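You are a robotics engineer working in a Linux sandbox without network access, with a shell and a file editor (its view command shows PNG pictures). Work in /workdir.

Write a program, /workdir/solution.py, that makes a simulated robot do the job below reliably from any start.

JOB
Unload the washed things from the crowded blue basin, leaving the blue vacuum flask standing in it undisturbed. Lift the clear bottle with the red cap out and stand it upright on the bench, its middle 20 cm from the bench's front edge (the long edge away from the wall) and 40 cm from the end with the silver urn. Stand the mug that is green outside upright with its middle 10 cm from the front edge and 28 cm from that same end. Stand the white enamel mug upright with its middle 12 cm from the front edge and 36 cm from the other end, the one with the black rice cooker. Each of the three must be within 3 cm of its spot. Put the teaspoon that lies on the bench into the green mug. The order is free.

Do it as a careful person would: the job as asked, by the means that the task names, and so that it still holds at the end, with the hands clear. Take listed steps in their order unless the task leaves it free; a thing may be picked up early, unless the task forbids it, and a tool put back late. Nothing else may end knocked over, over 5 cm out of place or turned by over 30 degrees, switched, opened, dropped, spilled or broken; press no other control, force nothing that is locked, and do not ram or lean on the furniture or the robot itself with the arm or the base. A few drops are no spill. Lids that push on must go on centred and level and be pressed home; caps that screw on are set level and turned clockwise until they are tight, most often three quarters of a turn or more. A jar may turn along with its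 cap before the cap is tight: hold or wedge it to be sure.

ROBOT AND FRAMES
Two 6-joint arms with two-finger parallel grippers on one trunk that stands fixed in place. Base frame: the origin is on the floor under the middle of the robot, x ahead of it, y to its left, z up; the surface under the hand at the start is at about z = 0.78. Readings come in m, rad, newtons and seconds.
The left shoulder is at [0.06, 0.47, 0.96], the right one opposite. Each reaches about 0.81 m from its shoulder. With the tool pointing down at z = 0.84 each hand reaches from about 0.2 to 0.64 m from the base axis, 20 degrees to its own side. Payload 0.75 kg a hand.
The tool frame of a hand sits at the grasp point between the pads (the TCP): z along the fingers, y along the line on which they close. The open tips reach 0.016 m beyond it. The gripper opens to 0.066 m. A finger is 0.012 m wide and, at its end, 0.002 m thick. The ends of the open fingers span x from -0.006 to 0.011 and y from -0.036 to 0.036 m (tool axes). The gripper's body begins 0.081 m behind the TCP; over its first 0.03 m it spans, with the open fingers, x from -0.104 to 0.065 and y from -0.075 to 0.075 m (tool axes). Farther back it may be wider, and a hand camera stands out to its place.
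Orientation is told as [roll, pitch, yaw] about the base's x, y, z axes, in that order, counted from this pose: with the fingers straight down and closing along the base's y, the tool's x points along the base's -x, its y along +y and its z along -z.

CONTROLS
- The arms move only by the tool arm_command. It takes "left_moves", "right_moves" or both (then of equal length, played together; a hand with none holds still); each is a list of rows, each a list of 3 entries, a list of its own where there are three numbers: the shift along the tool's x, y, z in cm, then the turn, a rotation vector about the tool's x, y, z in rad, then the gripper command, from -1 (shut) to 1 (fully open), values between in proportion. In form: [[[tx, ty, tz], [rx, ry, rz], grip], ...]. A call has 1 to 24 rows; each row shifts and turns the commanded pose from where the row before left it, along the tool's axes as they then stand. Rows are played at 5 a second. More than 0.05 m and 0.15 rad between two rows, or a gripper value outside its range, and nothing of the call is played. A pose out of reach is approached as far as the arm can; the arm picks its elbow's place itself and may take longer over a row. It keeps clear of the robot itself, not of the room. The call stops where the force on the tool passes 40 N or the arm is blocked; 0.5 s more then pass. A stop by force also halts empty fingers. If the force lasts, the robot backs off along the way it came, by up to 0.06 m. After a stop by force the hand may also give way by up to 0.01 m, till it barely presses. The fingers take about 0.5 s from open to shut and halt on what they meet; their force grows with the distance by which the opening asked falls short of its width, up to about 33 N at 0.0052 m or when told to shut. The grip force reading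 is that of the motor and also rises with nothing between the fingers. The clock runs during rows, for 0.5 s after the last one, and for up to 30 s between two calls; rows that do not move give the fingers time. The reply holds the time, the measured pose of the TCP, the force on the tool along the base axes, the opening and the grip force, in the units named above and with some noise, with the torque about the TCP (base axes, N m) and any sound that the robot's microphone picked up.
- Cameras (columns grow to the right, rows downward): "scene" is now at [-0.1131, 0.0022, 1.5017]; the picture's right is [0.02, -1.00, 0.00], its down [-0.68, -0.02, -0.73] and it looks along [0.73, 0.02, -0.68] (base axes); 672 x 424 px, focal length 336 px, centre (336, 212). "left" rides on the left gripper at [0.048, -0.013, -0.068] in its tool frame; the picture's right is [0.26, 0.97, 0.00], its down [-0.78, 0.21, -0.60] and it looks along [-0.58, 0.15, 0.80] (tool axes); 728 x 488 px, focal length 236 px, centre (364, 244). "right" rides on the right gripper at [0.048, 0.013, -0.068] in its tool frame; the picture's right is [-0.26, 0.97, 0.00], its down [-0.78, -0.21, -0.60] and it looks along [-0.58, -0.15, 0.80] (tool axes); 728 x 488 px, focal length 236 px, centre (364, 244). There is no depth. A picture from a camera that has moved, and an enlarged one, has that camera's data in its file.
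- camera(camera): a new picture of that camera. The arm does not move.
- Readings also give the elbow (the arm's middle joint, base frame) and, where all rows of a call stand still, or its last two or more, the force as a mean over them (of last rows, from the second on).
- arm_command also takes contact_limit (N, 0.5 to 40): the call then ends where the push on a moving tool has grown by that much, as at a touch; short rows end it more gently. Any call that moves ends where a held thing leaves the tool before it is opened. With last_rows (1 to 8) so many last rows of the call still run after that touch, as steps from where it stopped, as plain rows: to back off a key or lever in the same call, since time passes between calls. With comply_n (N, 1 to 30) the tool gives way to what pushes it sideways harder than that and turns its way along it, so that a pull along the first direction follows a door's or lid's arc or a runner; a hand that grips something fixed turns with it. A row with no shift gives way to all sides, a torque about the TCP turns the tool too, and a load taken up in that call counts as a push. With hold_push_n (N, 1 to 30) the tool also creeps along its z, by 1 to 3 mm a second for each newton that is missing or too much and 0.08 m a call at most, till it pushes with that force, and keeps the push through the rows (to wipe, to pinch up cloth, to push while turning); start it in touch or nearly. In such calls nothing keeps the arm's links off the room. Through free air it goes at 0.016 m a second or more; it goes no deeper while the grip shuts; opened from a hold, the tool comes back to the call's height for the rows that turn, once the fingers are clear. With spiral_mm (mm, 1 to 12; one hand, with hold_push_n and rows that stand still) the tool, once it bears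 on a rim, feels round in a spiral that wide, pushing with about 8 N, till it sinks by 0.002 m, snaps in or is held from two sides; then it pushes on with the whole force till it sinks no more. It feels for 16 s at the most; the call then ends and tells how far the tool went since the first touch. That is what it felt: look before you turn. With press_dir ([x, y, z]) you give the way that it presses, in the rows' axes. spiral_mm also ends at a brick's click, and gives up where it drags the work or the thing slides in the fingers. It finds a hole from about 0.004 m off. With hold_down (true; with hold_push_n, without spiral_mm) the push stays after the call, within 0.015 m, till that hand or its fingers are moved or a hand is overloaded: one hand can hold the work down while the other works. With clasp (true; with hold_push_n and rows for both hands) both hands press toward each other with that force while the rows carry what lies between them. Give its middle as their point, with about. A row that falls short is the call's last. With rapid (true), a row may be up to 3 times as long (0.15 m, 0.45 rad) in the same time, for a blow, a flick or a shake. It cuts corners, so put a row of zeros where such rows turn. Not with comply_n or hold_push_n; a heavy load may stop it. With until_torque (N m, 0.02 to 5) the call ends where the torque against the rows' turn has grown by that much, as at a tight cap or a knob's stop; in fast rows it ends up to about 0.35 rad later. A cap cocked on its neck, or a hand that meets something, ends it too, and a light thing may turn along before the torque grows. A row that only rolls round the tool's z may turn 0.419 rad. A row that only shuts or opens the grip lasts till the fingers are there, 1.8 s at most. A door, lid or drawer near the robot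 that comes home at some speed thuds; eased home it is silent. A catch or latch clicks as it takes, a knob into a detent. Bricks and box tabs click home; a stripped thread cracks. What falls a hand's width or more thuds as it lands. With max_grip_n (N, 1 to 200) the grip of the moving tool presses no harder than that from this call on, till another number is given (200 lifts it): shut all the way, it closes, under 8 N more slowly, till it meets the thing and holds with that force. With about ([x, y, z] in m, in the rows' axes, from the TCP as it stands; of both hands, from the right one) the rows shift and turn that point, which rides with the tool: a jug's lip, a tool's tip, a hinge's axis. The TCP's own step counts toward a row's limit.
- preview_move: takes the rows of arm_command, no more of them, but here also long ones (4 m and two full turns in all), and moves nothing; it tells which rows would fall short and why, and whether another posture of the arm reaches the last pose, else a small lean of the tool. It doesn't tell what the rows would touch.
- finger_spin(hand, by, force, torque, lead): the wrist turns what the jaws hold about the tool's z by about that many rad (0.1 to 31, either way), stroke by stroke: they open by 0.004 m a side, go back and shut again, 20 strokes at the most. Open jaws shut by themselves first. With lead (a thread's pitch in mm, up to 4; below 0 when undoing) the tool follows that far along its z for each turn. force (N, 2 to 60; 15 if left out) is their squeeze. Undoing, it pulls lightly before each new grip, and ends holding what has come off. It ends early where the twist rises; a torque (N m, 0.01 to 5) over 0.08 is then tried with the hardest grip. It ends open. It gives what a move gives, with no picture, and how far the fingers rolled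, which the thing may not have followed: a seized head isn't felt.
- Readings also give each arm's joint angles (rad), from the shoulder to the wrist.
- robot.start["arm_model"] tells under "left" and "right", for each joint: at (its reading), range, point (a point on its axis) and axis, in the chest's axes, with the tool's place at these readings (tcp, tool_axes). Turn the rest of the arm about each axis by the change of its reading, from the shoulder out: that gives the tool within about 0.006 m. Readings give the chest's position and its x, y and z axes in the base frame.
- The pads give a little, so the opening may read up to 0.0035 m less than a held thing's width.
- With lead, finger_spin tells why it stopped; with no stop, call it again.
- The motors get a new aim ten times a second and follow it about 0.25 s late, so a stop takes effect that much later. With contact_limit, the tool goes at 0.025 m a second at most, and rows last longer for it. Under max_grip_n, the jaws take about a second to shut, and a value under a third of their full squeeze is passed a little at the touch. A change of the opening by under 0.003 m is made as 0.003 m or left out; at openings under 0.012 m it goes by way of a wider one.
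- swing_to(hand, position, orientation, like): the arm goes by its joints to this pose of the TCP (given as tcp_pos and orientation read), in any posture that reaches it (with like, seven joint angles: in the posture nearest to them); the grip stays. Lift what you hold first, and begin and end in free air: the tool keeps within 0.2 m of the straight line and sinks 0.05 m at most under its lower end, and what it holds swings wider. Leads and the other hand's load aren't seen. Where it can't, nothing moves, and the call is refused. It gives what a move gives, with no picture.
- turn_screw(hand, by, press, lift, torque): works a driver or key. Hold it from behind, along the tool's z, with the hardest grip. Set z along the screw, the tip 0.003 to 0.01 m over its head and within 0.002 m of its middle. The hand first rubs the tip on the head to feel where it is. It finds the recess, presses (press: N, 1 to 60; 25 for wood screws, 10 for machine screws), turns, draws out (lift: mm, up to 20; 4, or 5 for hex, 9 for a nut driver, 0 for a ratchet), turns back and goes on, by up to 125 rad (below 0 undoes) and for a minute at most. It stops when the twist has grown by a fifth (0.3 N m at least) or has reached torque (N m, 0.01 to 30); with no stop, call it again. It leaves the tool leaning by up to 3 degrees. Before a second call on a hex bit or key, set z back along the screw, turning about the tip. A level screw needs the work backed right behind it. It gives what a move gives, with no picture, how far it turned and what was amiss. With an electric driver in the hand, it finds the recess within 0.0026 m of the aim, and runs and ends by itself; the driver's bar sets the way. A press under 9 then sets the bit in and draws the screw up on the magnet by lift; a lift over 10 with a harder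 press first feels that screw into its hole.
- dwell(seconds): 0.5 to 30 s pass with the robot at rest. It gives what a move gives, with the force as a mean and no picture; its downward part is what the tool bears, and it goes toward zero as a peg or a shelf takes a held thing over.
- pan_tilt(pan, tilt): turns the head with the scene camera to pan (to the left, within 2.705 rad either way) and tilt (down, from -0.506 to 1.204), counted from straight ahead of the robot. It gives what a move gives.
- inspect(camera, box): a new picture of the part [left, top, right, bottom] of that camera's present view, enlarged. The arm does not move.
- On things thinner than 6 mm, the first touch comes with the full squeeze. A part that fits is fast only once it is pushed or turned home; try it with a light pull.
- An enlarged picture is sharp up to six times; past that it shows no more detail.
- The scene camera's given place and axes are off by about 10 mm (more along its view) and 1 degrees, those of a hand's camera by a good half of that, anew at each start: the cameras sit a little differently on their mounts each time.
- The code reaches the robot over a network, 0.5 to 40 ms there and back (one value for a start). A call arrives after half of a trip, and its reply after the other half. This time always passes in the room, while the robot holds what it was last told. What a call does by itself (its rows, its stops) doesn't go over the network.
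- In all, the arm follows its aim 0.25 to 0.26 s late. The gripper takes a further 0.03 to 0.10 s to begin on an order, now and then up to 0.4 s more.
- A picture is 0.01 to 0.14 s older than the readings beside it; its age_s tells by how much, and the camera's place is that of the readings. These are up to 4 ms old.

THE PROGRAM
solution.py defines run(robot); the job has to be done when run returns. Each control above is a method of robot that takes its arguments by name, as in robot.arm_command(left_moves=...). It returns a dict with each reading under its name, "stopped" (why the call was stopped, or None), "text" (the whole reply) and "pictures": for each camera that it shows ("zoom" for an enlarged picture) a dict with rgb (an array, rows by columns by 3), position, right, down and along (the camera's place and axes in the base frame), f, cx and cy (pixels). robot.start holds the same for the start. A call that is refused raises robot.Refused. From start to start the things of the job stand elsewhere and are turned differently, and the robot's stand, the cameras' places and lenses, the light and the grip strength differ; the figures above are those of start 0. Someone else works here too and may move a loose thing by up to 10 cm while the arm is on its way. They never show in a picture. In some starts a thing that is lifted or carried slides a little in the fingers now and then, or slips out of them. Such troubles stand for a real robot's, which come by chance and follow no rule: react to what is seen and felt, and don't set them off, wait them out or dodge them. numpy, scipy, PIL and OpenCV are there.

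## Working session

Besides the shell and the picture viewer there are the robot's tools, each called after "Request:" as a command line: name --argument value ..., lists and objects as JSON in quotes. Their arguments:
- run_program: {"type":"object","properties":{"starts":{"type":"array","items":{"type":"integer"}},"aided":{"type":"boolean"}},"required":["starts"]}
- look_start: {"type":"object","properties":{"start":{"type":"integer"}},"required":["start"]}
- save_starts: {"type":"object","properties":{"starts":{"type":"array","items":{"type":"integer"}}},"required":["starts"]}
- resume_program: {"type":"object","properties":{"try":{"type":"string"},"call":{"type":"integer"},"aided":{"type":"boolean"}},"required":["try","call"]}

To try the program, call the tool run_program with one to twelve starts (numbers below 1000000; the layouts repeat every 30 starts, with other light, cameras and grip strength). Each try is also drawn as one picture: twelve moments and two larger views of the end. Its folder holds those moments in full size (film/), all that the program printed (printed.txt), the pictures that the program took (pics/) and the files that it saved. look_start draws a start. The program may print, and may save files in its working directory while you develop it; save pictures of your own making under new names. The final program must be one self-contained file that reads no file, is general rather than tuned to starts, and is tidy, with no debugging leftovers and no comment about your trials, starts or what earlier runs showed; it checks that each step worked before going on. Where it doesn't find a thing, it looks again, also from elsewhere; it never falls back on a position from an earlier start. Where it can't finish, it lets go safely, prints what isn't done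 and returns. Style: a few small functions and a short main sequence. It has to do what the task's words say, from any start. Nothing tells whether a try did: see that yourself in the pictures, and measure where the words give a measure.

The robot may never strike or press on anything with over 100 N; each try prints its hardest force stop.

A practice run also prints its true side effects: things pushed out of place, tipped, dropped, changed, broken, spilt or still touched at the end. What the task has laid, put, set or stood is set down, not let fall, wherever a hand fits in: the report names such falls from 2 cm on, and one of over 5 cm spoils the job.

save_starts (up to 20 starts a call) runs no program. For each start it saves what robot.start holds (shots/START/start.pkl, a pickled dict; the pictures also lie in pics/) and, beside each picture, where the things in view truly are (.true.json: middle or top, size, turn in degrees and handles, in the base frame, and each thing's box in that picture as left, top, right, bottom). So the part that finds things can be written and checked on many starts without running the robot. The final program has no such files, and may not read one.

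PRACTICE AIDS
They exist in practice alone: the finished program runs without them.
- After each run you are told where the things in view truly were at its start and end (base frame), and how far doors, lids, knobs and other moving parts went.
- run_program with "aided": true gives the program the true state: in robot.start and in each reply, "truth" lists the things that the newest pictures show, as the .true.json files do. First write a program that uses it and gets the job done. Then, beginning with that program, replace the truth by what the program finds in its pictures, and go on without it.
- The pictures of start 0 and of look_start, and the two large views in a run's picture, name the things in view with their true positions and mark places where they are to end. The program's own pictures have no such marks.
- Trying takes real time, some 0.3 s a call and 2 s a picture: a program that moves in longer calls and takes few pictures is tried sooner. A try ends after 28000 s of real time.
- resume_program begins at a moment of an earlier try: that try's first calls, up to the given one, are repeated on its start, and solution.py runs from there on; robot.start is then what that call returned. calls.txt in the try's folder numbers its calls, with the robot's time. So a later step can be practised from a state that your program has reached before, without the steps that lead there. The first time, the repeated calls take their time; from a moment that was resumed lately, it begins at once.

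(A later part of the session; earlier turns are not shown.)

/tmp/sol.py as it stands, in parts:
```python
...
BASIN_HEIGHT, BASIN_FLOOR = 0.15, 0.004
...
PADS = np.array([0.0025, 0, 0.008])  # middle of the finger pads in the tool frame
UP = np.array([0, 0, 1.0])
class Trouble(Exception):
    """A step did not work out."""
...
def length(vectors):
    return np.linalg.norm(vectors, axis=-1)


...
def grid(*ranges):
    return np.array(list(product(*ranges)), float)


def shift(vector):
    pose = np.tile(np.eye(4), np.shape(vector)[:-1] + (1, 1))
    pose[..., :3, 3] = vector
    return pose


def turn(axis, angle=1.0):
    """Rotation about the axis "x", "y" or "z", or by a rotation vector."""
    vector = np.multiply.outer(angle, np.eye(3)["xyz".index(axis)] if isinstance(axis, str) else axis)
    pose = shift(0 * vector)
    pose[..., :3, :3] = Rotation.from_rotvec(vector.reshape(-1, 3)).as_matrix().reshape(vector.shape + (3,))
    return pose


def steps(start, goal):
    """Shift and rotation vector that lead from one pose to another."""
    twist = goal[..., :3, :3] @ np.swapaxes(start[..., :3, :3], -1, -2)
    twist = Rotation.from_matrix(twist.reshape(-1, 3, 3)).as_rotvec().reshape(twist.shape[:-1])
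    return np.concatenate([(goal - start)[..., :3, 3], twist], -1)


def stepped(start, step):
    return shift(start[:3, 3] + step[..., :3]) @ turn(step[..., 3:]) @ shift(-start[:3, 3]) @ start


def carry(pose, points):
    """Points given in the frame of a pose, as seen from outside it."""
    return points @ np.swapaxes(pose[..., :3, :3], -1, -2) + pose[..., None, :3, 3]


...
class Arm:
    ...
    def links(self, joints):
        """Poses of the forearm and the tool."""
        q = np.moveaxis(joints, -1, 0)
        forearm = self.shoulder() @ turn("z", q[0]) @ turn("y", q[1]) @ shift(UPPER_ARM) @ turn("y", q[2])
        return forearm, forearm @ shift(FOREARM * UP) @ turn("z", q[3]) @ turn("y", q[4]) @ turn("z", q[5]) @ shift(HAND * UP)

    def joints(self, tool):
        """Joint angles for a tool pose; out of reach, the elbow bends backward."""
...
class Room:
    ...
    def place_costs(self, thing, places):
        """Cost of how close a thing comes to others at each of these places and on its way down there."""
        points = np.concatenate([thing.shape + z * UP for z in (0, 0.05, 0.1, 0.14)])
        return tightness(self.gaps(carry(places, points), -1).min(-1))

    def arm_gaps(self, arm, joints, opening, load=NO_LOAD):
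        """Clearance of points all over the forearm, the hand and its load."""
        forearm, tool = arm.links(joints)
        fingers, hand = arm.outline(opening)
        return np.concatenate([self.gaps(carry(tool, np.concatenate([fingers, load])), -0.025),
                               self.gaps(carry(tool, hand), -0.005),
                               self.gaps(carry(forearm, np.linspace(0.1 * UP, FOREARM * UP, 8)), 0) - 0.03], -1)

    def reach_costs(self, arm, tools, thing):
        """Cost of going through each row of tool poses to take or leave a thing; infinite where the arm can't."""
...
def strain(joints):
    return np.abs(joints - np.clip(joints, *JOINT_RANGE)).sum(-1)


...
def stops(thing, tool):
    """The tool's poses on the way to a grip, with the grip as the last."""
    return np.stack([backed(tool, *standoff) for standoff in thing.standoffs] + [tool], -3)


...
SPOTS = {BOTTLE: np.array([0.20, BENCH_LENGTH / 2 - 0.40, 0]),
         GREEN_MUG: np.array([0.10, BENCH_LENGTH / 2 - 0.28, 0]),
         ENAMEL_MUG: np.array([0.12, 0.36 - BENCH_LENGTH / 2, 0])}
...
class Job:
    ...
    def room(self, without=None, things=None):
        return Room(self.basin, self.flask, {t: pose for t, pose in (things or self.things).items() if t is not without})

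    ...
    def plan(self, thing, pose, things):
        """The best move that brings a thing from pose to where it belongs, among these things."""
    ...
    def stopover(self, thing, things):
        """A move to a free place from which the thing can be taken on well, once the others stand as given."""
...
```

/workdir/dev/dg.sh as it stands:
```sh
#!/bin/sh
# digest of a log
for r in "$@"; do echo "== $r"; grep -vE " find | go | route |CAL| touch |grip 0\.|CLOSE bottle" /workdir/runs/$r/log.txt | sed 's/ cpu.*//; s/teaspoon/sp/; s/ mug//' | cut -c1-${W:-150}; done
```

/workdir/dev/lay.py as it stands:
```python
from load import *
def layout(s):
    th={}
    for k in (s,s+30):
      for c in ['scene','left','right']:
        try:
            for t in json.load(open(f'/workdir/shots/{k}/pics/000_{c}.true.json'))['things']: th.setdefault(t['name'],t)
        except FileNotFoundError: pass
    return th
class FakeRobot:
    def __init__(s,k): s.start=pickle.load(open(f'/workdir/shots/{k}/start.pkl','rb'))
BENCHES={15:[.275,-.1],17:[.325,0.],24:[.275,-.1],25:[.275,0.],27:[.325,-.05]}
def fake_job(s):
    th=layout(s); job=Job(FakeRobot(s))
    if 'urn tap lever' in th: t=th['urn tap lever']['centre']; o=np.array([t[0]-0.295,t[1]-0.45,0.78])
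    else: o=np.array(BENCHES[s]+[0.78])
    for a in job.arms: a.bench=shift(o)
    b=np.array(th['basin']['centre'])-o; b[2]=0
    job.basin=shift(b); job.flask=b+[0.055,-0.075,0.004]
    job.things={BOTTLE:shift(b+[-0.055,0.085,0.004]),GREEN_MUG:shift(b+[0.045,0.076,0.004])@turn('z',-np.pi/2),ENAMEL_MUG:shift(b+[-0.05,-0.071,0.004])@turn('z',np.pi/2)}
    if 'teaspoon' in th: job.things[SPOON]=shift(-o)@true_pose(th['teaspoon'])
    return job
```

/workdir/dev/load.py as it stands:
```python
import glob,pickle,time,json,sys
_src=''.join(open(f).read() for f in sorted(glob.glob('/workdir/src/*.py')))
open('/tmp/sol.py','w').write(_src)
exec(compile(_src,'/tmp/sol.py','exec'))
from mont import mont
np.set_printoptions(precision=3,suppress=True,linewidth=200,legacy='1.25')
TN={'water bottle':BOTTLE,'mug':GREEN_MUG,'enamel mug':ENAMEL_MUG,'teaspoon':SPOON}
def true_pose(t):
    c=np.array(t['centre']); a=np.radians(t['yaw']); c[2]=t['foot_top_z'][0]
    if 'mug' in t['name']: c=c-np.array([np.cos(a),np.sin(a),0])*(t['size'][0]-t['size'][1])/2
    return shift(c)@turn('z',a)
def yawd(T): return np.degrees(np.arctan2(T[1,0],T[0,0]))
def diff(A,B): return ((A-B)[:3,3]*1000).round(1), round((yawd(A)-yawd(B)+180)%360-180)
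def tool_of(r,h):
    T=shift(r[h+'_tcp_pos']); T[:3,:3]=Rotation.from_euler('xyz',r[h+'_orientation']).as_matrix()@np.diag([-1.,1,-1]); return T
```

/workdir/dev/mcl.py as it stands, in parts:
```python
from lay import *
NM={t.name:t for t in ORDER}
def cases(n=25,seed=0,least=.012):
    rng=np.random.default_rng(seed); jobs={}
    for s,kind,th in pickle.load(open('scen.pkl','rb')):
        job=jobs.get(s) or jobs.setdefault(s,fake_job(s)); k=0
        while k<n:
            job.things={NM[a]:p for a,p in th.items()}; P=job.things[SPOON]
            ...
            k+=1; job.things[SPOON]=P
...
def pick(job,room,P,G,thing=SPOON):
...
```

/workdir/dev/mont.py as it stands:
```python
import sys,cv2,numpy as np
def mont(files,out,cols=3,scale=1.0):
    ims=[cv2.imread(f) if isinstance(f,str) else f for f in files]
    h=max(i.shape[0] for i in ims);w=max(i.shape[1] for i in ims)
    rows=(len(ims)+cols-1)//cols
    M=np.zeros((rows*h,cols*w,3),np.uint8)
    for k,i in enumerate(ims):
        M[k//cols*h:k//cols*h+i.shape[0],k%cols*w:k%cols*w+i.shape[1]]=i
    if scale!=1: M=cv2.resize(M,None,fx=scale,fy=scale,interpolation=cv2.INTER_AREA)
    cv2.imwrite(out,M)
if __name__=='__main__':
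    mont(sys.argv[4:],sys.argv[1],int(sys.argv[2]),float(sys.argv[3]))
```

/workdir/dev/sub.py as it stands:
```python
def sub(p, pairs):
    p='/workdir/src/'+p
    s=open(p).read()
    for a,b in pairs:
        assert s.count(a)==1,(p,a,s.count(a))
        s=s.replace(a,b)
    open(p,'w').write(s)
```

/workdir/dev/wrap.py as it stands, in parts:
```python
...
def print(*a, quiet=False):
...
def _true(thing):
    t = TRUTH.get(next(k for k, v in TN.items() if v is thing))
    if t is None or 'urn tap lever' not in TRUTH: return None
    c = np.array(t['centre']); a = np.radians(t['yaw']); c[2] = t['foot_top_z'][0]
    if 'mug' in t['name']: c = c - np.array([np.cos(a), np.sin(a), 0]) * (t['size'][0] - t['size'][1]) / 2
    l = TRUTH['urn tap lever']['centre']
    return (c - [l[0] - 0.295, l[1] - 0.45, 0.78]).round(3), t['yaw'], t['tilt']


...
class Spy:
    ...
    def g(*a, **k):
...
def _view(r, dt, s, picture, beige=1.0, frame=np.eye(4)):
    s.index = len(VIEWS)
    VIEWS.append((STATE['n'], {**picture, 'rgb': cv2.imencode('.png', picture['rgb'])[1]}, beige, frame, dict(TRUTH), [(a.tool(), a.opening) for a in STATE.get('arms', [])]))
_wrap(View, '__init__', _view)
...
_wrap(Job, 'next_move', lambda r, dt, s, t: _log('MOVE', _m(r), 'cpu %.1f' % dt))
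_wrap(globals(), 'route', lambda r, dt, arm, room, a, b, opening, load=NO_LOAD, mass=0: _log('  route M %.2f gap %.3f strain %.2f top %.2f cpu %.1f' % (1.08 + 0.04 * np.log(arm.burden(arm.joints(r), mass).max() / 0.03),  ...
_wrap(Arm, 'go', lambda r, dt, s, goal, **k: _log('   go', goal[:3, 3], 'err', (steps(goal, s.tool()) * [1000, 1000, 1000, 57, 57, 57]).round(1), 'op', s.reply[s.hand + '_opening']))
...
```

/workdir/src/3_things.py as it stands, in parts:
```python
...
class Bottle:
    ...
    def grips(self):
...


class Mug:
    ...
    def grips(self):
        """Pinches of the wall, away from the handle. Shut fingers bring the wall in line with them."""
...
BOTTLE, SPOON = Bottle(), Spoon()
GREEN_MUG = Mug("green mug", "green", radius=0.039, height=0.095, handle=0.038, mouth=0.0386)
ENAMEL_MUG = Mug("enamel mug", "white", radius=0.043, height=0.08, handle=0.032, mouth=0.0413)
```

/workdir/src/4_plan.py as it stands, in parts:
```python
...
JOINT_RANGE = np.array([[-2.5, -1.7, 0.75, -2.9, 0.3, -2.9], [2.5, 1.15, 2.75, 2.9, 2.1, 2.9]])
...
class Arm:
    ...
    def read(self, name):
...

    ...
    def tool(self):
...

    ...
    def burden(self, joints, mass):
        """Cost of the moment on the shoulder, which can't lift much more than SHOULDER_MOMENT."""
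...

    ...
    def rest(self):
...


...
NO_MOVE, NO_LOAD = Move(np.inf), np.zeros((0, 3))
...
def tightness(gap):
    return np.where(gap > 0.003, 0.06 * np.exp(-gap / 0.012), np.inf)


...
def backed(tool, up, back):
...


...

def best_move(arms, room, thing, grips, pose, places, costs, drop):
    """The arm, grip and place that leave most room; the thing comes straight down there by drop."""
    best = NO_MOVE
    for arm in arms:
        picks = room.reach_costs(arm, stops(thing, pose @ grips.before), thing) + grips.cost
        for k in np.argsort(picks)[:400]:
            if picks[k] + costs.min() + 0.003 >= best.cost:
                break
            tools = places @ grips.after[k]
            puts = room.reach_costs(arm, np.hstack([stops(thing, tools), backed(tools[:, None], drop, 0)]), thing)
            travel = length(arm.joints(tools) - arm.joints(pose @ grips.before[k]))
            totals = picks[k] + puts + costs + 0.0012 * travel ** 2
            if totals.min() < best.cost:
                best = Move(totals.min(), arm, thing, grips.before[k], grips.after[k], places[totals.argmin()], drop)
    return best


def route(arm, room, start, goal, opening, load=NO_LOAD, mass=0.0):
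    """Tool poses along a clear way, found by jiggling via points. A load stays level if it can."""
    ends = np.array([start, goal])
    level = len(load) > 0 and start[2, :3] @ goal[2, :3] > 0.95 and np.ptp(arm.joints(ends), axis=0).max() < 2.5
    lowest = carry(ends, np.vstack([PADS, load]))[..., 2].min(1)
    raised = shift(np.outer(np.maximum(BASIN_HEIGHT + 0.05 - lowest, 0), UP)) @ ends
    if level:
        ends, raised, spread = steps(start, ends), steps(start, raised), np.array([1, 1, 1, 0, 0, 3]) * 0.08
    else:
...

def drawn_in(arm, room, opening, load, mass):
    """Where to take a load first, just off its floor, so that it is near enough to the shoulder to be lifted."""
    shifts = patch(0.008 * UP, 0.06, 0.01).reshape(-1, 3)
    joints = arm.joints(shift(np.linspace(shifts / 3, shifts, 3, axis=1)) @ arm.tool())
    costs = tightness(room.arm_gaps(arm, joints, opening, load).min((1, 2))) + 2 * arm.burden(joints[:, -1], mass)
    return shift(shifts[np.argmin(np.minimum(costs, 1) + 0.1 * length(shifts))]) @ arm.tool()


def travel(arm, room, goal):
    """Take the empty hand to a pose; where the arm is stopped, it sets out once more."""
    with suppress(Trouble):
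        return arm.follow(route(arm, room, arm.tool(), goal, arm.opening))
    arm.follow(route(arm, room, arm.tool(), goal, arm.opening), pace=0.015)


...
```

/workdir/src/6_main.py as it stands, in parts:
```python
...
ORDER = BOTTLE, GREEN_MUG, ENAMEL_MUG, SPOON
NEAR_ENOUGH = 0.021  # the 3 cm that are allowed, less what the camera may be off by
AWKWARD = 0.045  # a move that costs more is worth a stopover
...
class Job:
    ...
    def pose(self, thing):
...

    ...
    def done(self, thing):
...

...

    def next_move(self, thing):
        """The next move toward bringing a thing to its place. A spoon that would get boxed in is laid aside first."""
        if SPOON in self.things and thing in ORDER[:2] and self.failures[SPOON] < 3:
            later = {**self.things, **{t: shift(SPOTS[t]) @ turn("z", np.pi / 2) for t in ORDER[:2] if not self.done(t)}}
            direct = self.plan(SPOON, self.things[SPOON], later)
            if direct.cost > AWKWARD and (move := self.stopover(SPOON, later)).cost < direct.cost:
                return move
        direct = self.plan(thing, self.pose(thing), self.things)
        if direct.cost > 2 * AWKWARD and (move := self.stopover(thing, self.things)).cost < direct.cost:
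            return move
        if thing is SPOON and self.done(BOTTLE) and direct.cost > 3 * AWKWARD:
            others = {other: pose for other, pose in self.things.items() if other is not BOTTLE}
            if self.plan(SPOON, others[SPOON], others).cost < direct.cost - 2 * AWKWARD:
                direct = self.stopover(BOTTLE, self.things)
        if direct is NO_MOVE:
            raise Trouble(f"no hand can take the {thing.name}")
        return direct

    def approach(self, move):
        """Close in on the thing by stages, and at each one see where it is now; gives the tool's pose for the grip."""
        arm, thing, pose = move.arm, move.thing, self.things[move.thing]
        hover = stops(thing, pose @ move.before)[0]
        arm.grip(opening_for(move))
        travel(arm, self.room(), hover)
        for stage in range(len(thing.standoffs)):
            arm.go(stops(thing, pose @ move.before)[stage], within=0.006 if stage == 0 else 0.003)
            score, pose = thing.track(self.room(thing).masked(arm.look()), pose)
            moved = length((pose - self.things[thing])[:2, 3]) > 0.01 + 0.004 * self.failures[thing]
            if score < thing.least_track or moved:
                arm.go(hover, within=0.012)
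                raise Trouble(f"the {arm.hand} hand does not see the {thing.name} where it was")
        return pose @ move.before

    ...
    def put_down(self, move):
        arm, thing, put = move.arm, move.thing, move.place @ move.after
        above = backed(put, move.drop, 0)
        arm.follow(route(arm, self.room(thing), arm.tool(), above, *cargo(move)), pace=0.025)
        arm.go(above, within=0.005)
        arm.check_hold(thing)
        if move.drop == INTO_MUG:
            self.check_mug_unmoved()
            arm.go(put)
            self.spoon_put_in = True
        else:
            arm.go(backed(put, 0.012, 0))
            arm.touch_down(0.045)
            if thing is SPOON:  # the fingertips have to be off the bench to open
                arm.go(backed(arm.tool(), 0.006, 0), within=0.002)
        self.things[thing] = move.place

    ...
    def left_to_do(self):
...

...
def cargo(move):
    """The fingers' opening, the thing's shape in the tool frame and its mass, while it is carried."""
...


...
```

Request:
resume_program --try "025_start92" --call 113 --aided true

```text
start 92: the program ran to its end; ended at 863 s after 300 calls; force stops 0; side effects: none; picture: runs/027_start92/film.png
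truly, at the start (base frame, m): water bottle middle [0.438, -0.015, 0.889], turned 180.0 degrees; tea bench top [0.635, -0.1, 0.78], turned -90.0 degrees; mug middle [0.538, -0.043, 0.831], turned -90.0 degrees; enamel mug middle [0.443, -0.155, 0.824], turned 90.0 degrees; teaspoon middle [0.383, 0.14, 0.787], turned -180.0 degrees; vacuum flask middle [0.548, -0.175, 0.91], turned -180.0 degrees; flask cup middle [0.548, -0.175, 1.016], turned 180.0 degrees; basin middle [0.493, -0.1, 0.855], turned -90.0 degrees; urn tap lever middle [0.62, 0.35, 0.953], turned to 0.0 degrees (shut 0.0, open 60.0)
truly, at the end (base frame, m): water bottle middle [0.537, 0.149, 0.885], turned -149.0 degrees; tea bench top [0.635, -0.1, 0.78], turned -90.0 degrees; mug middle [0.435, 0.262, 0.827], turned -49.0 degrees; enamel mug middle [0.456, -0.388, 0.82], turned 6.0 degrees; teaspoon middle [0.425, 0.256, 0.849], turned 84.0 degrees; vacuum flask middle [0.548, -0.176, 0.91], turned -180.0 degrees; urn lid middle [0.776, 0.35, 1.187], turned -90.0 degrees; urn tap lever middle [0.62, 0.35, 0.953], turned to 0.0 degrees (shut 0.0, open 60.0); flask cup middle [0.548, -0.176, 1.016], turned -180.0 degrees
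truly, parts that move: urn tap lever turns from 0 (shut) to 60 (open) degrees: 0 at the start, 0 to 0 on the way, 0 at the end; urn heat dial turns from 180 (shut) to 0 (open) degrees: 180 at the start, 180 to 180 on the way, 180 at the end; rice cooker heat dial turns from 210 (shut) to 0 (open) degrees: 210 at the start, 210 to 210 on the way, 210 at the end
the left arm stopped in row 4 (left hand): the held thing left the tool; the commanded pose is now the measured one
the teaspoon did not get to its place
the left arm stopped in row 9 (left hand): the held thing left the tool; the commanded pose is now the measured one
the teaspoon did not get to its place
```

Request:
resume_program --try "025_start65" --call 230 --aided true

```text
start 65: the program ran to its end; ended at 1058 s after 223 calls; force stops 0; side effects: none; picture: runs/028_start65/film.png
truly, at the start (base frame, m): water bottle middle [0.415, 0.059, 0.889], turned 180.0 degrees; tea bench top [0.585, -0.05, 0.78], turned -90.0 degrees; mug middle [0.515, 0.031, 0.831], turned -90.0 degrees; enamel mug middle [0.42, -0.081, 0.824], turned 90.0 degrees; teaspoon middle [0.36, 0.214, 0.787], turned 180.0 degrees; vacuum flask middle [0.525, -0.101, 0.91], turned 180.0 degrees; flask cup middle [0.525, -0.101, 1.016], turned 180.0 degrees; basin middle [0.47, -0.026, 0.855], turned -90.0 degrees; urn tap lever middle [0.57, 0.4, 0.953], turned to 0.0 degrees (shut 0.0, open 60.0)
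truly, at the end (base frame, m): water bottle middle [0.479, 0.202, 0.885], turned -179.0 degrees; tea bench top [0.585, -0.05, 0.78], turned -90.0 degrees; mug middle [0.382, 0.312, 0.827], turned -72.0 degrees; enamel mug middle [0.403, -0.348, 0.82], turned -58.0 degrees; teaspoon middle [0.437, 0.148, 0.787], turned 173.0 degrees; vacuum flask middle [0.525, -0.101, 0.91], turned 180.0 degrees; urn lid middle [0.726, 0.4, 1.187], turned -90.0 degrees; urn tap lever middle [0.57, 0.4, 0.953], turned to 0.0 degrees (shut 0.0, open 60.0); rice cooker lid middle [0.698, -0.5, 0.995], turned -90.0 degrees
truly, parts that move: urn tap lever turns from 0 (shut) to 60 (open) degrees: 0 at the start, 0 to 0 on the way, 0 at the end; urn heat dial turns from 180 (shut) to 0 (open) degrees: 180 at the start, 180 to 180 on the way, 180 at the end; rice cooker heat dial turns from 210 (shut) to 0 (open) degrees: 210 at the start, 210 to 210 on the way, 210 at the end
no hand can take the teaspoon
no hand can take the teaspoon
no hand can take the teaspoon
no hand can take the teaspoon
no hand can take the teaspoon
no hand can take the teaspoon
no hand can take the teaspoon
no hand can take the teaspoon
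no hand can take the teaspoon
no hand can take the teaspoon
no hand can take the teaspoon
no hand can take the teaspoon
no hand can take the teaspoon
no hand can take the teaspoon
no hand can take the teaspoon
no hand can take the teaspoon
no hand can take the teaspoon
no hand can take the teaspoon
no hand can take the teaspoon
no hand can take the teaspoon
Not done: teaspoon
```

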